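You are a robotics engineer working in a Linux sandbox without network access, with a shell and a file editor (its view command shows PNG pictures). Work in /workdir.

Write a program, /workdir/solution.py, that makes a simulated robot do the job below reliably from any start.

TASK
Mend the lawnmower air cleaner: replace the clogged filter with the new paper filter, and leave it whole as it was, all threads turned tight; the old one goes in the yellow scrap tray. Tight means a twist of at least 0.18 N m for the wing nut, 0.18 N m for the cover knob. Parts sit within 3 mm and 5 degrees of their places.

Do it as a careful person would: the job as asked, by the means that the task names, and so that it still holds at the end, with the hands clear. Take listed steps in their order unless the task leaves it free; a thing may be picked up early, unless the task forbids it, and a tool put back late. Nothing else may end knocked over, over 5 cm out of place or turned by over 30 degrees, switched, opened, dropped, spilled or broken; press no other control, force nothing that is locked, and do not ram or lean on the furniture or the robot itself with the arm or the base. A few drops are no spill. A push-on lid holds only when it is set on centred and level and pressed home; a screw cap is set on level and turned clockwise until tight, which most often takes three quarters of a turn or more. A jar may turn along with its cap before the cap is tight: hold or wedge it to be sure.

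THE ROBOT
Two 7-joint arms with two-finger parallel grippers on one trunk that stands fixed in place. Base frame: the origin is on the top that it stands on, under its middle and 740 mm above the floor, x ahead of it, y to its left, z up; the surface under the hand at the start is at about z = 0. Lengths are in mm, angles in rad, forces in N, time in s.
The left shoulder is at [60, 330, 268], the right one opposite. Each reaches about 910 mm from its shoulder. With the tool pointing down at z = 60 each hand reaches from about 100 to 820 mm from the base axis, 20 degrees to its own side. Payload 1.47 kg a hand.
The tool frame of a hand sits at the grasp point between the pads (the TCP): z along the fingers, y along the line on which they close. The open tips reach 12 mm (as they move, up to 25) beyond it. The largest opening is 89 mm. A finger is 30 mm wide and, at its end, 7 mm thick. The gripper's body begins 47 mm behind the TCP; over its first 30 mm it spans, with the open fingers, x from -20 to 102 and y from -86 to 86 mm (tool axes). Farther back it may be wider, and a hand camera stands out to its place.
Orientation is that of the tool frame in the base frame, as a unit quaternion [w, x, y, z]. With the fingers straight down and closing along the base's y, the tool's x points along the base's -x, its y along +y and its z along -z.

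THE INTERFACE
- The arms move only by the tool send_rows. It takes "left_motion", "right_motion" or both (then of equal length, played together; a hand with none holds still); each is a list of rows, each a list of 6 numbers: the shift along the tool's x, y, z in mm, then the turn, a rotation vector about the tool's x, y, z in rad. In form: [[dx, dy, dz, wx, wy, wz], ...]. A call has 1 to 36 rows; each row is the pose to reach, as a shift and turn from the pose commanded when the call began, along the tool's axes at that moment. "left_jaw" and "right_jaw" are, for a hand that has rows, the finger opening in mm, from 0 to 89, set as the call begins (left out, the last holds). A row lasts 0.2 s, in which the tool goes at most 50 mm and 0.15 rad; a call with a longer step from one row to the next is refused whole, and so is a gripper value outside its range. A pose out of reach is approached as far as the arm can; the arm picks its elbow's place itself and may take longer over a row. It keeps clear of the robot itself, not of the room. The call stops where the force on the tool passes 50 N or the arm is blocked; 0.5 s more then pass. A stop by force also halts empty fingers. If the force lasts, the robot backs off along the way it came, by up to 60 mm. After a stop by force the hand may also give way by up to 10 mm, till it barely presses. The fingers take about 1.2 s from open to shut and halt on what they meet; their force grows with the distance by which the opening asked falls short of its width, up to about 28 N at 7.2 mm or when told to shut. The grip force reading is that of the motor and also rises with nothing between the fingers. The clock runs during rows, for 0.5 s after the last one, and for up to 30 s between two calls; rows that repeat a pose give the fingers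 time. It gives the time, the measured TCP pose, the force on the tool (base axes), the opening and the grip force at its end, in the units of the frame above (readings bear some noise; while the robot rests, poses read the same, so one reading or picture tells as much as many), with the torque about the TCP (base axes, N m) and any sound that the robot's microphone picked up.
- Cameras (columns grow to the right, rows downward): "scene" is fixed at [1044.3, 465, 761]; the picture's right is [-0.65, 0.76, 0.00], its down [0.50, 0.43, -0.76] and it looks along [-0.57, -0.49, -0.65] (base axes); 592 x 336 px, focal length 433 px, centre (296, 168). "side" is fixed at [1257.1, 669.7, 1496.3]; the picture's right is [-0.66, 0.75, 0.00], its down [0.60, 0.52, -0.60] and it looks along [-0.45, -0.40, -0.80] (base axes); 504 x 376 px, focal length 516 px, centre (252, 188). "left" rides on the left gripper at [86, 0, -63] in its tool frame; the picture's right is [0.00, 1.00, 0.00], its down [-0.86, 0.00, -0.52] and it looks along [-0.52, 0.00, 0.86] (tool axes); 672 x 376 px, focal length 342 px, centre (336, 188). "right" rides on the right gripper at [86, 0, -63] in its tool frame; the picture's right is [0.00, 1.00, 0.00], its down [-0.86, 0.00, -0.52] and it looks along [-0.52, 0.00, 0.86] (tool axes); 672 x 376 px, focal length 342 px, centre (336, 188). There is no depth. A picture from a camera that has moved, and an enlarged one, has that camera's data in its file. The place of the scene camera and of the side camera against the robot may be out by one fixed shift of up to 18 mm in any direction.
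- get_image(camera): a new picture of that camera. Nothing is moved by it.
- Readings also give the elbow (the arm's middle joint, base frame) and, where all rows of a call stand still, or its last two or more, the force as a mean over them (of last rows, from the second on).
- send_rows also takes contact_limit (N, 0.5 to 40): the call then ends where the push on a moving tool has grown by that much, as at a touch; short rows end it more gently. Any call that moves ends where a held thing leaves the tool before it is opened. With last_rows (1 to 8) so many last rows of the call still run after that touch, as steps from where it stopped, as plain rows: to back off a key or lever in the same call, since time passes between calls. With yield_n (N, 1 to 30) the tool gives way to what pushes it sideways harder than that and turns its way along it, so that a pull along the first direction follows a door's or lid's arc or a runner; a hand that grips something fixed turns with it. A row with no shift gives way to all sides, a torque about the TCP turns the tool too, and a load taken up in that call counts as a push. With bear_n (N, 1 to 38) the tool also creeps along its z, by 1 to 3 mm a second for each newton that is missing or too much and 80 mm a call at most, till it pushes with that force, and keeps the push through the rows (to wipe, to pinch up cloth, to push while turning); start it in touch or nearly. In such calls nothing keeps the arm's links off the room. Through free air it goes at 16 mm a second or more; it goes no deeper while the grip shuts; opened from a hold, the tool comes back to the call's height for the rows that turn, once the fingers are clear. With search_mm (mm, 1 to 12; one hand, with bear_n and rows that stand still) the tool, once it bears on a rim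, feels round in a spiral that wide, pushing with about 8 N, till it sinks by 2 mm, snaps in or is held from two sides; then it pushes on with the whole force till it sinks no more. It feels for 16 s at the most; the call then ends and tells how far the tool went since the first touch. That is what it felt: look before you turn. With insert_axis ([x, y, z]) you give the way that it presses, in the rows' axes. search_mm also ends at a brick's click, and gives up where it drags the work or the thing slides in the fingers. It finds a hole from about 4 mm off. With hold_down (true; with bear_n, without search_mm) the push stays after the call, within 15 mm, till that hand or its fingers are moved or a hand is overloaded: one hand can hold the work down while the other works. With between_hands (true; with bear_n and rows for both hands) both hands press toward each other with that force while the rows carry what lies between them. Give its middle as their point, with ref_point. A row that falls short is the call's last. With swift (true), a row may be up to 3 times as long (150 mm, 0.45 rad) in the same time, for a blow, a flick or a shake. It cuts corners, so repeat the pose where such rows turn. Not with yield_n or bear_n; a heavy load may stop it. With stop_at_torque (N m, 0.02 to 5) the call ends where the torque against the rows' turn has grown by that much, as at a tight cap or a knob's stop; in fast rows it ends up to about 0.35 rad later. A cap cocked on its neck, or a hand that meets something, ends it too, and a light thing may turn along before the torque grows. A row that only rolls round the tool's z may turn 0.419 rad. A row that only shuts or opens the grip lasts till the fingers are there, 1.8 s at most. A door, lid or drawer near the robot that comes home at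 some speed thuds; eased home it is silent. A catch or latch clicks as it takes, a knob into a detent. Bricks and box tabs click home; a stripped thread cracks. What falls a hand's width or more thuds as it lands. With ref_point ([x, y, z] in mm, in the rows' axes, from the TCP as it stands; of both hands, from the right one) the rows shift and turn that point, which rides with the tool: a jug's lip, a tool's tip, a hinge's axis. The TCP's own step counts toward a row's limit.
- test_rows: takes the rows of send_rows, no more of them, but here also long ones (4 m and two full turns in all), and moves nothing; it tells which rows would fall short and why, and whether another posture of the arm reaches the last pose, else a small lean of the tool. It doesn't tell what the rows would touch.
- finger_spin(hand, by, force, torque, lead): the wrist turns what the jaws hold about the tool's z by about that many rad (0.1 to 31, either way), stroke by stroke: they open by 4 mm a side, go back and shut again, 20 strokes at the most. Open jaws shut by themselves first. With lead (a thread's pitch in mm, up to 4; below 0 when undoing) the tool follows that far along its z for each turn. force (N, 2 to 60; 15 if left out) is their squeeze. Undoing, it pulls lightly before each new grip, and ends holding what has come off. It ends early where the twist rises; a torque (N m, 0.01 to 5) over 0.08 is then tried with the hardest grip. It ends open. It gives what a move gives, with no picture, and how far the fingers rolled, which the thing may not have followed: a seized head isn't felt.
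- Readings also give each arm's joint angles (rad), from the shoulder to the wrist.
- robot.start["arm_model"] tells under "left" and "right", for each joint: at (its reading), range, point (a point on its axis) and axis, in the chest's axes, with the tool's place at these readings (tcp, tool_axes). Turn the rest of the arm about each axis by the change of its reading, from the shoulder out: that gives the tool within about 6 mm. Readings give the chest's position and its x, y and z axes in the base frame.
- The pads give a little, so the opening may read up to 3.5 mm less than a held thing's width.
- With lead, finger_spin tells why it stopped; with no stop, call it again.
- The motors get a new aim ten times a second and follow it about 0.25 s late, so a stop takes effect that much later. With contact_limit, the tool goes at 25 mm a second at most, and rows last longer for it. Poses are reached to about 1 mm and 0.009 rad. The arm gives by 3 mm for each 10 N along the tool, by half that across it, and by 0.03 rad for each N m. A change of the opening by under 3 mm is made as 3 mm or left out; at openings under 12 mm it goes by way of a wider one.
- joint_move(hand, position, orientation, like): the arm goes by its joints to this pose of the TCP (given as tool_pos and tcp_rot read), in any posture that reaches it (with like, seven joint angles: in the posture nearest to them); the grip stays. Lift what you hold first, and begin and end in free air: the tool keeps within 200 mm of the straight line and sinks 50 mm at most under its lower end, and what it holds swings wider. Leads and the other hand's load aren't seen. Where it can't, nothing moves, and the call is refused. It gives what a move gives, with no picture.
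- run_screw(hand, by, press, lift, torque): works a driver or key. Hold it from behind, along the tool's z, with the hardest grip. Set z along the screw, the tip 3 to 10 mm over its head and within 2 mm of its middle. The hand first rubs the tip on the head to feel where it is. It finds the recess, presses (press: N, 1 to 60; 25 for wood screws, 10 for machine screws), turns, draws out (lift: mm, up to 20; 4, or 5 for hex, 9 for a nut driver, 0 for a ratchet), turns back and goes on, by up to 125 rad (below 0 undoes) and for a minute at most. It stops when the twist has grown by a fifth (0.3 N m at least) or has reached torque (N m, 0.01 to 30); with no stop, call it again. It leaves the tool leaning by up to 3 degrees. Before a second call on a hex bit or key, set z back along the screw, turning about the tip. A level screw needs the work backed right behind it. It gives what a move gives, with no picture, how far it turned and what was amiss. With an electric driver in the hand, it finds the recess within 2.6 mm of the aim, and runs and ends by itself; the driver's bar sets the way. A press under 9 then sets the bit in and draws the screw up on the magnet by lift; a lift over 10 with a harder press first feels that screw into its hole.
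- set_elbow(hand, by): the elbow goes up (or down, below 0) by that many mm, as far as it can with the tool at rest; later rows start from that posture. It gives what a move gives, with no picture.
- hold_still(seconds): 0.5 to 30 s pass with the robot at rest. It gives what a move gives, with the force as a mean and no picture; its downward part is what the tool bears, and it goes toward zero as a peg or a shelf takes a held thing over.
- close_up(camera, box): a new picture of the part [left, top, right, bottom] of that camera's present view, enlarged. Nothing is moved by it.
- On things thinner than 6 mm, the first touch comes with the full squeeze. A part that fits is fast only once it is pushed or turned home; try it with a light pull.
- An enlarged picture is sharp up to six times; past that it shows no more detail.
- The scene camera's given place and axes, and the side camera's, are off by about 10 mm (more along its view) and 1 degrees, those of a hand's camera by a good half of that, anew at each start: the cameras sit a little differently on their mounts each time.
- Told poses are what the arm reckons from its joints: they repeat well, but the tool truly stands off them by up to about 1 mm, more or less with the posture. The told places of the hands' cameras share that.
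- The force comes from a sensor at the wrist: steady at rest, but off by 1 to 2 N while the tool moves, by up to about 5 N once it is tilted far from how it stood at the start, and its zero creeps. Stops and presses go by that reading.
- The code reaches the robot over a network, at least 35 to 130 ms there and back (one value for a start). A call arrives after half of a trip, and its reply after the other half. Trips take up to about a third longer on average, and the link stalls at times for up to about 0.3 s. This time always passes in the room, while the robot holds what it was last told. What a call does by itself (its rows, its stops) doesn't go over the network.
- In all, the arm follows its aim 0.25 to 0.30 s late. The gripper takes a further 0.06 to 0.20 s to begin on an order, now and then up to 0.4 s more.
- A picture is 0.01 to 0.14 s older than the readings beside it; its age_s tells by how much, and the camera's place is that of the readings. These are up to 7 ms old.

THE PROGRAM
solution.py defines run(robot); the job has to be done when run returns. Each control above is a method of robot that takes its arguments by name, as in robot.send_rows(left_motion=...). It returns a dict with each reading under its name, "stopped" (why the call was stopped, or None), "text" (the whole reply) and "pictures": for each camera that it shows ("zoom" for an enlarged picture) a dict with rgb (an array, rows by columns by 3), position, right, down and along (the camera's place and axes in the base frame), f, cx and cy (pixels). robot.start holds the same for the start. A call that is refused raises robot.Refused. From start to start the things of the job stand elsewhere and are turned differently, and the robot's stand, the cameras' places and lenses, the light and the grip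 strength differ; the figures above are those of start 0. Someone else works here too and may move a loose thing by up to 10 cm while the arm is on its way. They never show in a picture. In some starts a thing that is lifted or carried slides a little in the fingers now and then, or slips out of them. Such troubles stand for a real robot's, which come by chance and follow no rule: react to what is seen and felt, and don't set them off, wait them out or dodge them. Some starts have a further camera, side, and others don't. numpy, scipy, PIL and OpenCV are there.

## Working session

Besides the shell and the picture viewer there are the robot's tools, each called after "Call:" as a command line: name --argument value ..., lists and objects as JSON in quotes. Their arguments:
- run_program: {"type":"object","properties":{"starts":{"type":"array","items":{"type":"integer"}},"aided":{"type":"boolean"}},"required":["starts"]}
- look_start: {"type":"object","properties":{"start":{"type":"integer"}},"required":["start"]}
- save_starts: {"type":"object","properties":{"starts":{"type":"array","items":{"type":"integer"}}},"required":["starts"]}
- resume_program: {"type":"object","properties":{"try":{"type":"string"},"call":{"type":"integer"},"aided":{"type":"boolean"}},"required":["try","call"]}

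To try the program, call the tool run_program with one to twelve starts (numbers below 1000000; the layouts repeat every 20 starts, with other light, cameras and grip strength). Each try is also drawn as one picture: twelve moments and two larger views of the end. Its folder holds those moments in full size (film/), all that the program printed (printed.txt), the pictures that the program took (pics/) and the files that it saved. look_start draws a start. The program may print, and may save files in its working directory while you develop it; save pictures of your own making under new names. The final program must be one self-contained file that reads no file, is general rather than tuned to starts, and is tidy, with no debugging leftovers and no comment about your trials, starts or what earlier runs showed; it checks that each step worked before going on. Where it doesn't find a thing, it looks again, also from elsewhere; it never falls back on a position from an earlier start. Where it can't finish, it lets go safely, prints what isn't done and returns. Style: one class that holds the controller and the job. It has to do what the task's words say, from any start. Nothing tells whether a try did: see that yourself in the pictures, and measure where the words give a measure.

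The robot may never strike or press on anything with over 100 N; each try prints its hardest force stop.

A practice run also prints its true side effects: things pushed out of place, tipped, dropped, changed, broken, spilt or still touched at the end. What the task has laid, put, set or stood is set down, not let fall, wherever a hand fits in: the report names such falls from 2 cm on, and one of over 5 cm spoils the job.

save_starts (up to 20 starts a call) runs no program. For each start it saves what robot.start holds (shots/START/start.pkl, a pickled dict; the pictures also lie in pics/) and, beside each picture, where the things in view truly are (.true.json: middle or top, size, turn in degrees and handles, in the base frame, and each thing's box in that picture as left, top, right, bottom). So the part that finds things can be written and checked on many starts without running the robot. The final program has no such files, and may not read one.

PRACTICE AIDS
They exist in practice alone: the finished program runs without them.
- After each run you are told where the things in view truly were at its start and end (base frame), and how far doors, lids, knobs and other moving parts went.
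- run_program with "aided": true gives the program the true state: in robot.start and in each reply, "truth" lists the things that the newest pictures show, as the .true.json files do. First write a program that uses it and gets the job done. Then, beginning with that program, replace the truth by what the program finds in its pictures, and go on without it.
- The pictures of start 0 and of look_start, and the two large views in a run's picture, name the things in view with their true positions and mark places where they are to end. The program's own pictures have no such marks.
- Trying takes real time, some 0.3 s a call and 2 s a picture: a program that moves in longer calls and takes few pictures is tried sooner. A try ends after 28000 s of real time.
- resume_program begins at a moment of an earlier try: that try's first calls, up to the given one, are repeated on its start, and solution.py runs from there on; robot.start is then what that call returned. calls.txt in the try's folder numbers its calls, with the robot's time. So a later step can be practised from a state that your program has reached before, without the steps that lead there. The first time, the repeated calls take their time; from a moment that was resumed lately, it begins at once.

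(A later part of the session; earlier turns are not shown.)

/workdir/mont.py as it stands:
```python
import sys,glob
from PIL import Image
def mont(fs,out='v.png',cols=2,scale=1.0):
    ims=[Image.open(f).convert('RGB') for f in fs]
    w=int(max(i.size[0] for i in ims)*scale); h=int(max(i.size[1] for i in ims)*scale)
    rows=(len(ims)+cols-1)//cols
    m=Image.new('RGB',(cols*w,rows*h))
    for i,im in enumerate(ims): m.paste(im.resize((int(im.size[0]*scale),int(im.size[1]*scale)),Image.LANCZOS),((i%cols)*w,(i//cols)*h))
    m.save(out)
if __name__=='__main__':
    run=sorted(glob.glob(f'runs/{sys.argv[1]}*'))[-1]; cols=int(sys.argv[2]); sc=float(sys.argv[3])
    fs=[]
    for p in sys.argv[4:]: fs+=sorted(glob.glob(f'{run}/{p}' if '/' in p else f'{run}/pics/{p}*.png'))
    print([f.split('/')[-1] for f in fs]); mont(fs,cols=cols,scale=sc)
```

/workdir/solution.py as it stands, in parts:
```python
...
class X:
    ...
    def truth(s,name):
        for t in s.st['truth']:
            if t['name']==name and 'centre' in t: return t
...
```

```bash
cd /workdir
cat > job0.py <<'E'
import numpy as np
import cv2
from scipy.spatial.transform import Rotation

PI = np.pi
UP = np.array([0.0, 0.0, 1.0])
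HANDS = ("left", "right")
PARTS = {
    "knob": dict(radius=17, height=19, seat=154, pinch=14.5, width=33.5, opening=48, pitch=1.0),
    "cover": dict(radius=38.5, height=82, seat=72, pinch=76, width=47.6, opening=68),
    "nut": dict(radius=17, height=14, seat=130, pinch=14.3, width=15.6, opening=46, pitch=1.25),
    "old filter": dict(radius=28, height=52, seat=78, pinch=45, width=56, opening=74),
    "new filter": dict(radius=28, height=52, seat=78, pinch=41, width=56, opening=78),
}
STUD_TOP = 168
PINCH = 12
MAX_ROLL = 2.4

class Trouble(Exception):
    pass

def wrap(a):
    return (a + PI) % (2 * PI) - PI

def turn_z(a):
    return Rotation.from_euler("z", a).as_matrix()

def at(xy, z):
    return np.array([xy[0], xy[1], z], float)

class Job:
    def __init__(self, robot):
        self.robot = robot
        self.state = dict(robot.start)
        model = robot.start["arm_model"]
        chest = np.array(robot.start["chest position"])
        self.shoulder = {h: chest + model[h]["point"][1] for h in HANDS}
        self.roll_sign = {h: np.sign(np.dot(model[h]["axis"][6], model[h]["tool_axes"][2])) for h in HANDS}
        self.aim = {h: self.pose(h) for h in HANDS}
        self.hand = "right"
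        self.held = None
        self.places = {}

    def pose(self, hand):
        w, x, y, z = self.state[hand + "_tcp_rot"]
        return np.array(self.state[hand + "_tool_pos"], float), Rotation.from_quat([x, y, z, w]).as_matrix()

    def azimuth(self, hand, p):
        return np.arctan2(p[1] - self.shoulder[hand][1], p[0] - self.shoulder[hand][0])

    def radius(self, hand, p):
        return np.hypot(p[1] - self.shoulder[hand][1], p[0] - self.shoulder[hand][0])

    def axes(self, hand, p, roll, tilt=0.0):
        return turn_z(self.azimuth(hand, p) - roll) @ np.diag([1.0, -1, -1]) @ Rotation.from_euler("y", tilt).as_matrix()

    def attitude(self, hand):
        p, R = self.aim[hand]
        heading = np.arctan2(R[0, 1], -R[1, 1])
        joint = self.roll_sign[hand] * self.state[hand + "_joint angles"][6]
        return joint + wrap(self.azimuth(hand, p) - heading - joint), np.arcsin(R[2, 0])

    def stretch(self, hand, p, tilt=0.0):
        return np.hypot(self.radius(hand, p) - 247 * np.sin(tilt) - 76 * np.cos(tilt),
                        p[2] + 247 * np.cos(tilt) - 76 * np.sin(tilt) - self.shoulder[hand][2])

    def reaches(self, hand, p):
        return self.radius(hand, p) > 205 and self.stretch(hand, at(p, p[2] + 150)) < 635

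    def play(self, poses, jaw=None, hand=None, **limits):
        hand = hand or self.hand
        for i in range(0, len(poses), 36):
            p0, R0 = self.aim[hand]
            chunk = poses[i:i + 36]
            rows = [[*(R0.T @ (p - p0)), *Rotation.from_matrix(R0.T @ R).as_rotvec()] for p, R in chunk]
            order = {hand + "_motion": np.round(rows, 5).tolist()}
            if jaw is not None:
                order[hand + "_jaw"] = float(jaw)
            reply = self.robot.send_rows(**order, **limits)
            self.state.update(reply)
            self.aim[hand] = chunk[-1]
            if reply["stopped"] or "out of reach" in reply["text"]:
                self.aim[hand] = self.pose(hand)
                return reply["stopped"] or "out of reach"
            if "bear_n" in limits:
                self.aim[hand] = at(chunk[-1][0], self.pose(hand)[0][2]), chunk[-1][1]
        return None

    def travel(self, way, roll=None, tilt=None, jaw=None, hand=None):
        hand = hand or self.hand
        roll0, tilt0 = self.attitude(hand)
        roll = roll0 if roll is None else roll
        tilt = tilt0 if tilt is None else tilt
        step, spin = (30, 0.25) if self.held else (45, 0.36)
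        poses = []
        start = self.aim[hand][0]
        spans = [np.linalg.norm((b - a)[:2]) for a, b in zip([start] + way, way)]
        turning = int(np.argmax(spans)) if max(spans) > 5 else (len(way) - 1) // 2
        for k, end in enumerate(way):
            a = (roll0, tilt0) if k <= turning else (roll, tilt)
            b = (roll0, tilt0) if k < turning else (roll, tilt)
            t = np.linspace(0, 1, 200)
            line = start + np.outer(t, end - start)
            out = line[:, :2] - self.shoulder[hand][:2]
            r = np.linalg.norm(out, axis=1)
            line[:, :2] += out * np.maximum(0, min(r[0], r[-1], 300) / r - 1)[:, None]
            rolls, tilts = a[0] + t * (b[0] - a[0]), a[1] + t * (b[1] - a[1])
            headings = np.unwrap(self.azimuth(hand, line.T)) - rolls
            limit = spin if abs(tilts).max() < 0.02 else 0.13
            cost = np.maximum(np.linalg.norm(np.diff(line, axis=0), axis=1) / step,
                              np.hypot(np.diff(headings), np.diff(tilts)) / limit)
            cost = np.concatenate([[0], np.cumsum(cost + 1e-9)])
            n = int(np.ceil(cost[-1]))
            weights = np.array([0.5] + [1.0] * (n - 1) + [0.5]) if n > 1 else np.ones(1)
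            for s in np.interp(np.cumsum(weights) / weights.sum() * cost[-1], cost, t):
                p = np.array([np.interp(s, t, c) for c in line.T])
                poses.append((p, self.axes(hand, p, np.interp(s, t, rolls), np.interp(s, t, tilts))))
            start = end
        stop = self.play(poses, jaw, hand)
        if stop:
            raise Trouble(stop)
        (p, R), (q, S) = self.aim[hand], self.pose(hand)
        self.aim[hand] = p + 0.4 * (q - p), Rotation.from_rotvec(0.4 * Rotation.from_matrix(S @ R.T).as_rotvec()).as_matrix() @ R

    def slide(self, target, limit, jaw=None):
        p, R = self.aim[self.hand]
        n = max(1, int(np.ceil(np.linalg.norm(target - p) / 5)))
        stop = self.play([(p + (target - p) * i / n, R) for i in range(1, n + 1)], jaw, contact_limit=limit)
        if stop and "as was asked" not in stop:
            raise Trouble(stop)
        if stop:
            self.aim[self.hand] = at(target, self.pose(self.hand)[0][2]), R
        return bool(stop)

    def jaws(self, opening):
        self.play([self.aim[self.hand]], opening)
        return self.state[self.hand + "_gripper_width"]

    def picture(self, camera=None):
        camera = camera or self.hand
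        reply = self.robot.get_image(camera=camera)
        self.state.update(reply)
        return reply["pictures"][camera]

    def obstacles(self, but=None):
        cols = [(0, 0, 65, 900)] + [(*self.shoulder[h][:2], 85, 380) for h in HANDS]
        cols += [(*self.stud, 42, 174), (*self.stud, 90, 80), (*self.stud, 115, 12), (*self.tray[:2], 85, 56)]
        cols += [(*p[:2], PARTS[n]["radius"], p[2] + PARTS[n]["height"]) for n, p in self.places.items() if n != but]
        R = turn_z(self.leaflet[2])[:2, :2]
        for u in np.linspace(-200, 200, 17):
            for v in np.linspace(-86, 86, 8):
                cols.append((*(self.leaflet[:2] + R @ (u, v)), 14, min(265, (v + 105) * 1.9)))
        cols += [(*(self.leaflet[:2] + R @ (u, 140)), 25, 900) for u in range(-800, 801, 40)]
        return np.array(cols, float)

    def clearance(self, p, R, opening, cols):
        side = opening / 2 + 6
        balls = np.array([(0, s * y, z, r) for s in (-1, 1) for y, z, r in ((side, 8, 15), (side + 6, -18, 17), (66, -48, 20), (35, -105, 45))]
                         + [(86, 0, -66, 22), (0, 0, -190, 55)], float)
        c = p + balls[:, :3] @ R.T
        across = np.linalg.norm(c[:, None, :2] - cols[:, :2], axis=2) - cols[:, 2]
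        above = c[:, None, 2] - cols[:, 3]
        gap = np.hypot(np.maximum(across, 0), np.maximum(above, 0)) + np.minimum(np.maximum(across, above), 0) - balls[:, 3:]
        return gap.min(axis=1)

    def best_roll(self, p, name, rolls=None, hand=None):
        hand = hand or self.hand
        cols = self.obstacles(but=name)
        now = self.attitude(hand)[0]
        rolls = np.linspace(-2.2, 2.2, 23) if rolls is None else rolls
        return min(rolls, key=lambda roll: 0.02 * abs(roll - now) + np.exp(
            -self.clearance(p, self.axes(hand, p, roll), PARTS[name]["opening"], cols) / 25).sum())

    def hop(self, target, roll=None, tilt=0.0, jaw=None):
        start = self.aim[self.hand][0]
        hang = PARTS[self.held]["pinch"] + PINCH if self.held else 26
        cols = self.obstacles(but=self.held)
        cols = cols[cols[:, 3] < 300]
        line = start[:2] + np.outer(np.linspace(0, 1, 30), (target - start)[:2])
        gap = np.linalg.norm(line[:, None] - cols[:, :2], axis=2).min(axis=0) - cols[:, 2]
        z = max([start[2], target[2]] + list(cols[gap < 65, 3] + hang + 15) + list(cols[gap < 125, 3] - 30))
        z0 = z if self.stretch(self.hand, at(target, z), tilt) < 635 else max(target[2], min(z, 245))
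        way = [at(start, z)] * int(z > start[2] + 1) + [at(target, z0)] + [target] * int(z0 > target[2] + 1)
        self.travel(way, roll, tilt, jaw)

    def stow(self, hand):
        side = np.sign(self.shoulder[hand][1])
        R = turn_z(self.leaflet[2])
        best = None
        for a in np.arange(0, 1.45, 0.2):
            p = at(self.shoulder[hand][:2] + 320 * np.array([np.cos(a), side * np.sin(a)]), 400)
            if best is not None and (p[:2] - self.leaflet[:2]) @ R[:2, 1] > -20:
                break
            best = p
        self.travel([at(self.aim[hand][0], 400), best], side * 1.6, 0, 89, hand)

    def free_spot(self, name):
        cols = self.obstacles(but=name)
        g = np.stack(np.meshgrid(np.arange(60, 800, 10), np.arange(-500, 500, 10)), -1).reshape(-1, 2).astype(float)
        gap = np.linalg.norm(g[:, None] - cols[:, :2], axis=2) - cols[:, 2]
        room = np.minimum((gap - np.where(cols[:, 3] > 70, 35, 0)).min(axis=1), self.bare(g)) - PARTS[name]["radius"]
        r = self.radius(self.hand, g.T)
        cost = np.linalg.norm(g - self.stud, axis=1) + 6 * np.maximum(0, 60 - room) + 5 * np.maximum(0, np.maximum(260 - r, r - 620))
        return g[np.argmin(cost)]

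    def tcp_for(self, name, foot, roll, tilt=0.0):
        pinch = foot + PARTS[name]["pinch"] * UP
        return pinch - PINCH * self.axes(self.hand, pinch, roll, tilt)[:, 2]

    def shut(self, name, foot):
        width = self.jaws(0)
        if abs(width - PARTS[name]["width"]) > 3:
            raise Trouble("grip")
        p, R = self.pose(self.hand)
        self.offset = R.T @ (foot - p) * (1, 0, 1)
        self.held = name

    def release(self):
        self.jaws(PARTS[self.held]["opening"])
        self.held = None

    def pick(self, name):
        part = PARTS[name]
        foot = self.places[name]
        for k in range(4):
            roll = self.best_roll(self.tcp_for(name, foot, 0), name)
            self.hop(foot + (part["height"] + 80) * UP, roll, jaw=part["opening"])
            seen, yaw = self.locate(name, foot)
            moved, foot = np.linalg.norm(seen - foot), seen
            self.places[name] = foot
            if moved < 8:
                break
        if name == "nut":
            base = wrap(2 * (self.azimuth(self.hand, foot) - yaw)) / 2
            roll = self.best_roll(self.tcp_for(name, foot, 0), name, [r for r in (base - PI, base, base + PI) if abs(r) < MAX_ROLL])
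        self.travel([foot + (part["height"] + 35) * UP], roll)
        if self.slide(self.tcp_for(name, foot, roll), 6):
            raise Trouble("touched")
        self.shut(name, foot)
        del self.places[name]
        self.travel([self.aim[self.hand][0] + 30 * UP])

    def tcp_holding(self, foot, roll, tilt=0.0):
        p = foot + 40 * UP
        for _ in range(3):
            p = foot - self.axes(self.hand, p, roll, tilt) @ self.offset
        return p

    def set_down(self, foot, roll=None, tilt=0.0):
        name = self.held
        if roll is None:
            roll = self.best_roll(self.tcp_holding(foot, 0), name)
        p = self.tcp_holding(foot, roll, tilt)
        self.hop(p + 20 * UP, roll, tilt)
        self.slide(p - 8 * UP, 3)
        self.release()
        self.places[name] = foot
        self.travel([at(p, foot[2] + PARTS[name]["height"] + 80)])
        self.locate(name, foot)

    def view_carb(self, stage, roll, tilt=0.0):
        z = STUD_TOP + 25 + (PARTS[self.held]["pinch"] + PINCH if self.held else 35)
        p = at(self.stud, z)
        self.hop(p - 35 * self.axes(self.hand, p, roll)[:, 0], roll, tilt)
        return self.locate_stud(stage)

    def take_off(self, name, roll=0.0, tilt=0.0):
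        part = PARTS[name]
        self.view_carb(name, roll)
        foot = at(self.stud, part["seat"])
        p = self.tcp_for(name, foot, roll, tilt)
        self.travel([at(p, STUD_TOP + 40)], roll, tilt, part["opening"])
        if self.slide(p, 6):
            raise Trouble("touched")
        self.shut(name, foot)
        self.draw_off()

    def draw_off(self):
        if self.slide(at(self.aim[self.hand][0], STUD_TOP + 16 + PARTS[self.held]["pinch"] + PINCH), 8):
            raise Trouble("stuck")

    def twist(self, z, roll, step=0.38):
        (p, _), roll0 = self.aim[self.hand], self.attitude(self.hand)[0]
        n = max(1, int(np.ceil(abs(roll - roll0) / step)))
        return [(at(self.stud, p[2] + (z - p[2]) * i / n), self.axes(self.hand, self.stud, roll0 + (roll - roll0) * i / n)) for i in range(1, n + 1)]

    def push(self):
        return self.state.get(self.hand + "_mean force", self.state[self.hand + "_wrist_force"])[2]

    def unscrew(self, name):
        part = PARTS[name]
        yaw = self.view_carb(name, 0.0)
        if name == "nut":
            start, end = wrap(2 * (self.azimuth(self.hand, self.stud) - yaw - 0.8)) / 2 + 0.8, -PI / 2
        else:
            start, end = 2.3, -2.3
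        z = part["seat"] + part["pinch"] + PINCH
        self.travel([at(self.stud, STUD_TOP + 40)], start, jaw=part["opening"])
        zero = self.state[self.hand + "_wrist_force"][2]
        if self.slide(at(self.stud, z), 6):
            raise Trouble("touched")
        self.turned = 0
        for k in range(30):
            self.shut(name, at(self.stud, z - part["pinch"] - PINCH))
            z += part["pitch"] * (start - end) / (2 * PI)
            self.turned += start - end
            rows = self.twist(z, end, 0.38 if k else 0.2)
            self.play(rows + [(rows[-1][0] + 2 * UP, rows[-1][1])] * 3)
            if self.push() - zero > -1.8 and not self.slide(at(self.stud, z + 9), 5):
                return self.draw_off()
            start = -end
            self.held = None
            self.play([(at(self.stud, z), self.aim[self.hand][1])] * 3 + self.twist(z, start), part["opening"])
        raise Trouble("thread")

    def mount(self, roll):
        name = self.held
        part = PARTS[name]
        self.view_carb("for " + name, roll)
        p = self.tcp_holding(at(self.stud, STUD_TOP + 8), roll)
        self.travel([at(p, self.aim[self.hand][0][2]), p], roll)
        self.picture()
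        self.slide(p + (part["seat"] - STUD_TOP - 14) * UP, 4)
        p, R = self.pose(self.hand)
        self.log("mounted", (p + R @ self.offset)[2] - part["seat"])
        if "pitch" in part:
            self.screw(name)
        self.release()
        self.travel([at(self.aim[self.hand][0], STUD_TOP + 60)])

    def screw(self, name):
        part = PARTS[name]
        end = PI / 2 if name == "nut" else 2.2
        zero = self.state[self.hand + "_ft_torque"][2]
        self.play(self.twist(self.aim[self.hand][0][2], end, 0.3), bear_n=4)
        self.log("pull", self.slide(self.aim[self.hand][0] + 5 * UP, 5))
        z = part["seat"] + part["pinch"] + PINCH + 5.5 * part["pitch"]
        for k in range(30):
            roll = self.attitude(self.hand)[0]
            start = roll - PI * np.floor((roll + MAX_ROLL) / PI) if name == "nut" else -end
            self.play([self.aim[self.hand]] * 3 + self.twist(z, start), part["opening"])
            self.jaws(0)
            z = max(z - part["pitch"] * (end - start) / (2 * PI), part["seat"] + part["pinch"] + PINCH)
            if self.play(self.twist(z, end, 0.3), stop_at_torque=0.13):
                for j in range(20):
                    roll = self.attitude(self.hand)[0]
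                    if roll > 2.7:
                        break
                    self.play(self.twist(z, roll + 0.05))
                    if self.state[self.hand + "_ft_torque"][2] - zero > 0.36:
                        return self.log("tight", k, self.state[self.hand + "_ft_torque"][2])
        raise Trouble("thread")

    def run(self):
        self.travel([np.array([270.0, 250, 430])], -1.9, hand="left")
        self.travel([np.array([270.0, -250, 430])], 1.9, hand="right")
        self.survey([self.picture(h) for h in HANDS])
        self.hand = min(HANDS, key=lambda h: 1000 * (not self.reaches(h, at(self.stud, 130))) + 500 * (not self.reaches(h, self.places["new filter"]))
                        + 0.3 * self.radius(h, self.places["new filter"]))
        self.stow(HANDS[self.hand == "left"])
        for roll, z, back, aside in ((1.8, 250, 0, 0), (0.6, 235, 25, 35), (-0.6, 300, 50, -50), (-1.8, 235, 0, -30), (-0.3, 250, 45, 0)):
            p = at(self.stud, z)
            R = self.axes(self.hand, p, roll)
            self.hop(p - back * R[:, 0] + aside * R[:, 1], roll)
            self.locate_stud("calib")
        self.unscrew("knob")
        self.set_down(at(self.free_spot("knob"), 0))
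        self.take_off("cover")
        self.set_down(at(self.free_spot("cover"), 0))
        self.unscrew("nut")
        self.set_down(at(self.free_spot("nut"), 0))
        tilt = next(t for t in (0, 0.15, 0.3, 0.45, 0.6) if self.stretch(self.hand, at(self.tray, 200), t) < 630)
        self.take_off("old filter", 0.0, tilt)
        spot = self.tray[:2].copy()
        out = spot - self.shoulder[self.hand][:2]
        spot += out * max(0, 208 / np.linalg.norm(out) - 1)
        roll = 0.0 if tilt else self.best_roll(at(spot, 60), "old filter")
        self.hop(self.tcp_holding(at(spot, 130), roll, tilt), roll, tilt)
        self.locate_tray()
        self.set_down(at(self.tray[:2] + 0 * out + out * max(0, 208 / np.linalg.norm(out) - 1), 4), roll, tilt)
        for name, roll in (("new filter", 0.0), ("nut", -2.2), ("cover", 0.0), ("knob", -2.2)):
            self.pick(name)
            self.mount(roll)
        self.view_carb("done", 0.0)
E
cat > dbg0.py <<'E'

import pickle, traceback
NAMES={'knob':'cover knob','cover':'air filter cover','nut':'wing nut','old filter':'clogged filter','new filter':'paper filter','carb':'mower carburettor','tray':'yellow scrap tray','leaflet':'leaflet'}
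class Spy:
    def __init__(s,robot):
        s.r=robot; s.start=robot.start; s.Refused=robot.Refused; s.truth={}; s.n=0; s.f=open('trace.txt','w'); s.job=None; s.pics=[]; s.last={}
        s.note(robot.start)
        for k,p in robot.start['pictures'].items(): s.keep('start '+k,p)
    def keep(s,tag,p):
        q=dict(p); q['rgb']=cv2.imencode('.png',p['rgb'])[1]; j=s.job
        s.pics.append(dict(tag=tag,n=s.n,pic=q,truth=dict(s.truth),held=j and j.held,hand=j and j.hand,state={k:v for k,v in (j.state if j else s.start).items() if k not in ('pictures','truth','text')}))
    def note(s,r):
        s.now={}
        for t in r.get('truth') or []:
            for k,v in NAMES.items():
                if t['name']==v and ('centre' in t or k not in s.now):
                    s.now[k]=s.truth[k]=t
    def __getattr__(s,name):
        def f(**k):
            s.n+=1
            r=getattr(s.r,name)(**k); s.note(r); j=s.job; h=j.hand
            fr=[x.name for x in traceback.extract_stack()[:-1] if x.name not in ('play','run','<module>')][-4:]
            if name in ('get_image','close_up'):
                for c,p in r['pictures'].items(): s.keep('/'.join(fr),p)
            if h+'_tool_pos' in r:
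                p=np.array(r[h+'_tool_pos']); w,x,y,z=r[h+'_tcp_rot']; R=Rotation.from_quat([x,y,z,w]).as_matrix()
                inh=''
                if j.held in s.now:
                    t=s.now[j.held]; inh=f" in-hand {np.round(R.T@(np.array(t['centre'])-p),0)} tilt {t['tilt']} yaw {t['yaw']}"
                print(s.n,r.get('time'),name,'/'.join(fr),p,'q7',r[h+'_joint angles'][6],'F',r[h+'_wrist_force'],'Tz',r[h+'_ft_torque'][2],'w',r[h+'_gripper_width'],'g',r[h+'_finger_force'],j.held,inh,(r['stopped'] or '')[:150],[l for l in r['text'].split('\n') if not l.startswith(('time','left_','right_','chest','left j','right j','stopped'))] or '',file=s.f,flush=True)
            for k_,t in s.now.items():
                c=np.array(t.get('centre',t.get('top')))
                if k_ in s.last and k_!=j.held and np.linalg.norm((c-s.last[k_])[:2])>4 and k_!=getattr(s,'was',None): print('   MOVED',k_,s.last[k_],'->',c,t.get('tilt'),'call',s.n,'/'.join(fr)); print('   MOVED',k_,s.last[k_],c,file=s.f)
                s.last[k_]=c
            s.was=j.held
            return r
        return f
class Aided(Job):
    def log(s,*a): print(s.robot.n,s.held,*a)
    def t(s,k):
        t=s.robot.truth[k]; c=np.array(t.get('centre',t.get('top')),float); return c,np.radians(t['yaw']),t
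    def tag(s,t): s.robot.pics[-1]['tag']=t
    def survey(s,pics):
        s.stud=s.t('carb')[0][:2]+(-.3,-.3); c,y,_=s.t('tray'); s.tray=at(c,y)
        if 'leaflet' not in s.robot.truth: s.picture('scene'); s.picture('side')
        c,y,_=s.t('leaflet'); s.leaflet=at(c,y); s.places['new filter']=at(s.t('new filter')[0],0)
        s.pl=[t for t in s.state['truth']+s.robot.start['truth'] if t['name']=='pliers']
    def bare(s,g):
        d=np.full(len(g),999.)
        for t in s.pl: d=np.linalg.norm(g-t['centre'][:2],axis=1)-80
        return d
    def zoom(s,P,half):
        c=s.last_pic; d=np.array(P)-c['position']; z=d@c['along']
        u=c['cx']+c['f']*(d@c['right'])/z; v=c['cy']+c['f']*(d@c['down'])/z; r=c['f']*half/z
        s.robot.close_up(camera=s.hand,box=[int(max(0,u-r*1.78)),int(max(0,v-r)),int(min(672,u+r*1.78)),int(min(376,v+r))])
    def locate(s,name,foot):
        s.last_pic=s.picture(); s.tag('locate '+name); c,y,t=s.t(name)
        if name=='nut': s.zoom(foot+7*UP,35); s.tag('zoom nut')
        return at(c,t['foot_top_z'][0]),y
    def locate_stud(s,stage):
        s.last_pic=s.picture(); s.tag('stud '+stage); s.stud=s.t('carb')[0][:2]+(-.3,-.3)
        if stage=='nut': s.zoom(at(s.stud,137),35); s.tag('zoom stud nut'); return s.t('nut')[1] if 'nut' in s.robot.truth else s.t('carb')[1]
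    def locate_tray(s):
        s.picture(); s.tag('tray'); c,y,_=s.t('tray'); s.tray=at(c,y)
def run(robot):
    spy=Spy(robot); job=Aided(spy); spy.job=job
    try: job.run(); print('DONE')
    except Exception as e:
        print('FAIL',spy.n,repr(e),[x.name for x in traceback.extract_tb(e.__traceback__)])
        robot.hold_still(seconds=2)
        for c in (job.hand,'scene','side'):
            try: job.picture(c); job.tag('fail '+c)
            except Exception: pass
        print({k:(t.get('centre'),t.get('tilt')) for k,t in spy.truth.items()})
    pickle.dump(spy.pics,open('pics.pkl','wb'))
E
cat job0.py dbg0.py > solution.py; python3 -c "import solution"
```

```text
(no output)
```

Call:
run_program --starts '[0,13]' --aided true

```text
start 0: the program ran to its end; ended at 3 s after 5 calls; force stops 0; side effects: none; picture: runs/014_start0/film.png
truly, at the start (base frame, mm): mower carburettor middle [591.0, -50.0, 84.0], turned 177.0 degrees; paper filter middle [389.0, 72.0, 26.0], turned -1.0 degrees; air filter cover middle [591.0, -50.0, 113.0], turned 177.0 degrees; cover knob middle [591.0, -50.0, 163.0], turned 177.0 degrees; yellow scrap tray top [820.0, -108.0, 4.0], turned 180.0 degrees; leaflet middle [600.0, -311.0, 133.0], turned -178.0 degrees
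truly, at the end (base frame, mm): mower carburettor middle [591.0, -50.0, 84.0], turned 177.0 degrees; paper filter middle [389.0, 72.0, 26.0], turned -1.0 degrees; air filter cover middle [591.0, -50.0, 113.0], turned 177.0 degrees; cover knob middle [591.0, -50.0, 163.0], turned 177.0 degrees; yellow scrap tray top [820.0, -108.0, 4.0], turned 180.0 degrees; leaflet middle [600.0, -311.0, 133.0], turned -178.0 degrees
FAIL 1 Refused('row 1 steps farther than a row can; nothing moved') ['run', 'run', 'travel', 'play', 'f', 'call', '_answer']
{'carb': ([591.0, -50.0, 84.0], 0), 'new filter': ([389.0, 72.0, 26.0], 0), 'cover': ([591.0, -50.0, 113.0], 0), 'knob': ([591.0, -50.0, 163.0], 0), 'tray': (None, None), 'leaflet': ([600.0, -311.0, 133.0], 0)}

start 13: the program ran to its end; ended at 3 s after 5 calls; force stops 0; side effects: none; picture: runs/014_start13/film.png
truly, at the start (base frame, mm): mower carburettor middle [188.0, -48.0, 84.0], turned -90.0 degrees; paper filter middle [191.0, -267.0, 26.0], turned 30.0 degrees; air filter cover middle [188.0, -48.0, 113.0], turned -90.0 degrees; cover knob middle [188.0, -48.0, 163.0], turned -90.0 degrees; yellow scrap tray top [208.0, 220.0, 4.0], turned -90.0 degrees; leaflet middle [453.0, 74.0, 133.0], turned -89.0 degrees; yellow scrap tray middle [208.0, 220.0, 18.0], turned -90.0 degrees
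truly, at the end (base frame, mm): mower carburettor middle [188.0, -48.0, 84.0], turned -90.0 degrees; paper filter middle [191.0, -267.0, 26.0], turned 30.0 degrees; air filter cover middle [188.0, -48.0, 113.0], turned -90.0 degrees; cover knob middle [188.0, -48.0, 163.0], turned -90.0 degrees; yellow scrap tray top [208.0, 220.0, 4.0], turned -90.0 degrees; leaflet middle [453.0, 74.0, 133.0], turned -89.0 degrees; yellow scrap tray middle [208.0, 220.0, 18.0], turned -90.0 degrees
FAIL 1 Refused('row 1 steps farther than a row can; nothing moved') ['run', 'run', 'travel', 'play', 'f', 'call', '_answer']
{'carb': ([188.0, -48.0, 84.0], 0), 'new filter': ([191.0, -267.0, 26.0], 0), 'cover': ([188.0, -48.0, 113.0], 0), 'knob': ([188.0, -48.0, 163.0], 0), 'tray': ([208.0, 220.0, 18.0], 0), 'leaflet': ([453.0, 74.0, 133.0], 0)}
```

```bash
cd /workdir; ls runs | tail -2; ls runs/014*
```

```text
014_start0
014_start13
runs/014_start0:
calls.txt
film
film.png
pics
pics.pkl
printed.txt
solution.py
trace.txt

runs/014_start13:
calls.txt
film
film.png
pics
pics.pkl
printed.txt
solution.py
trace.txt
```

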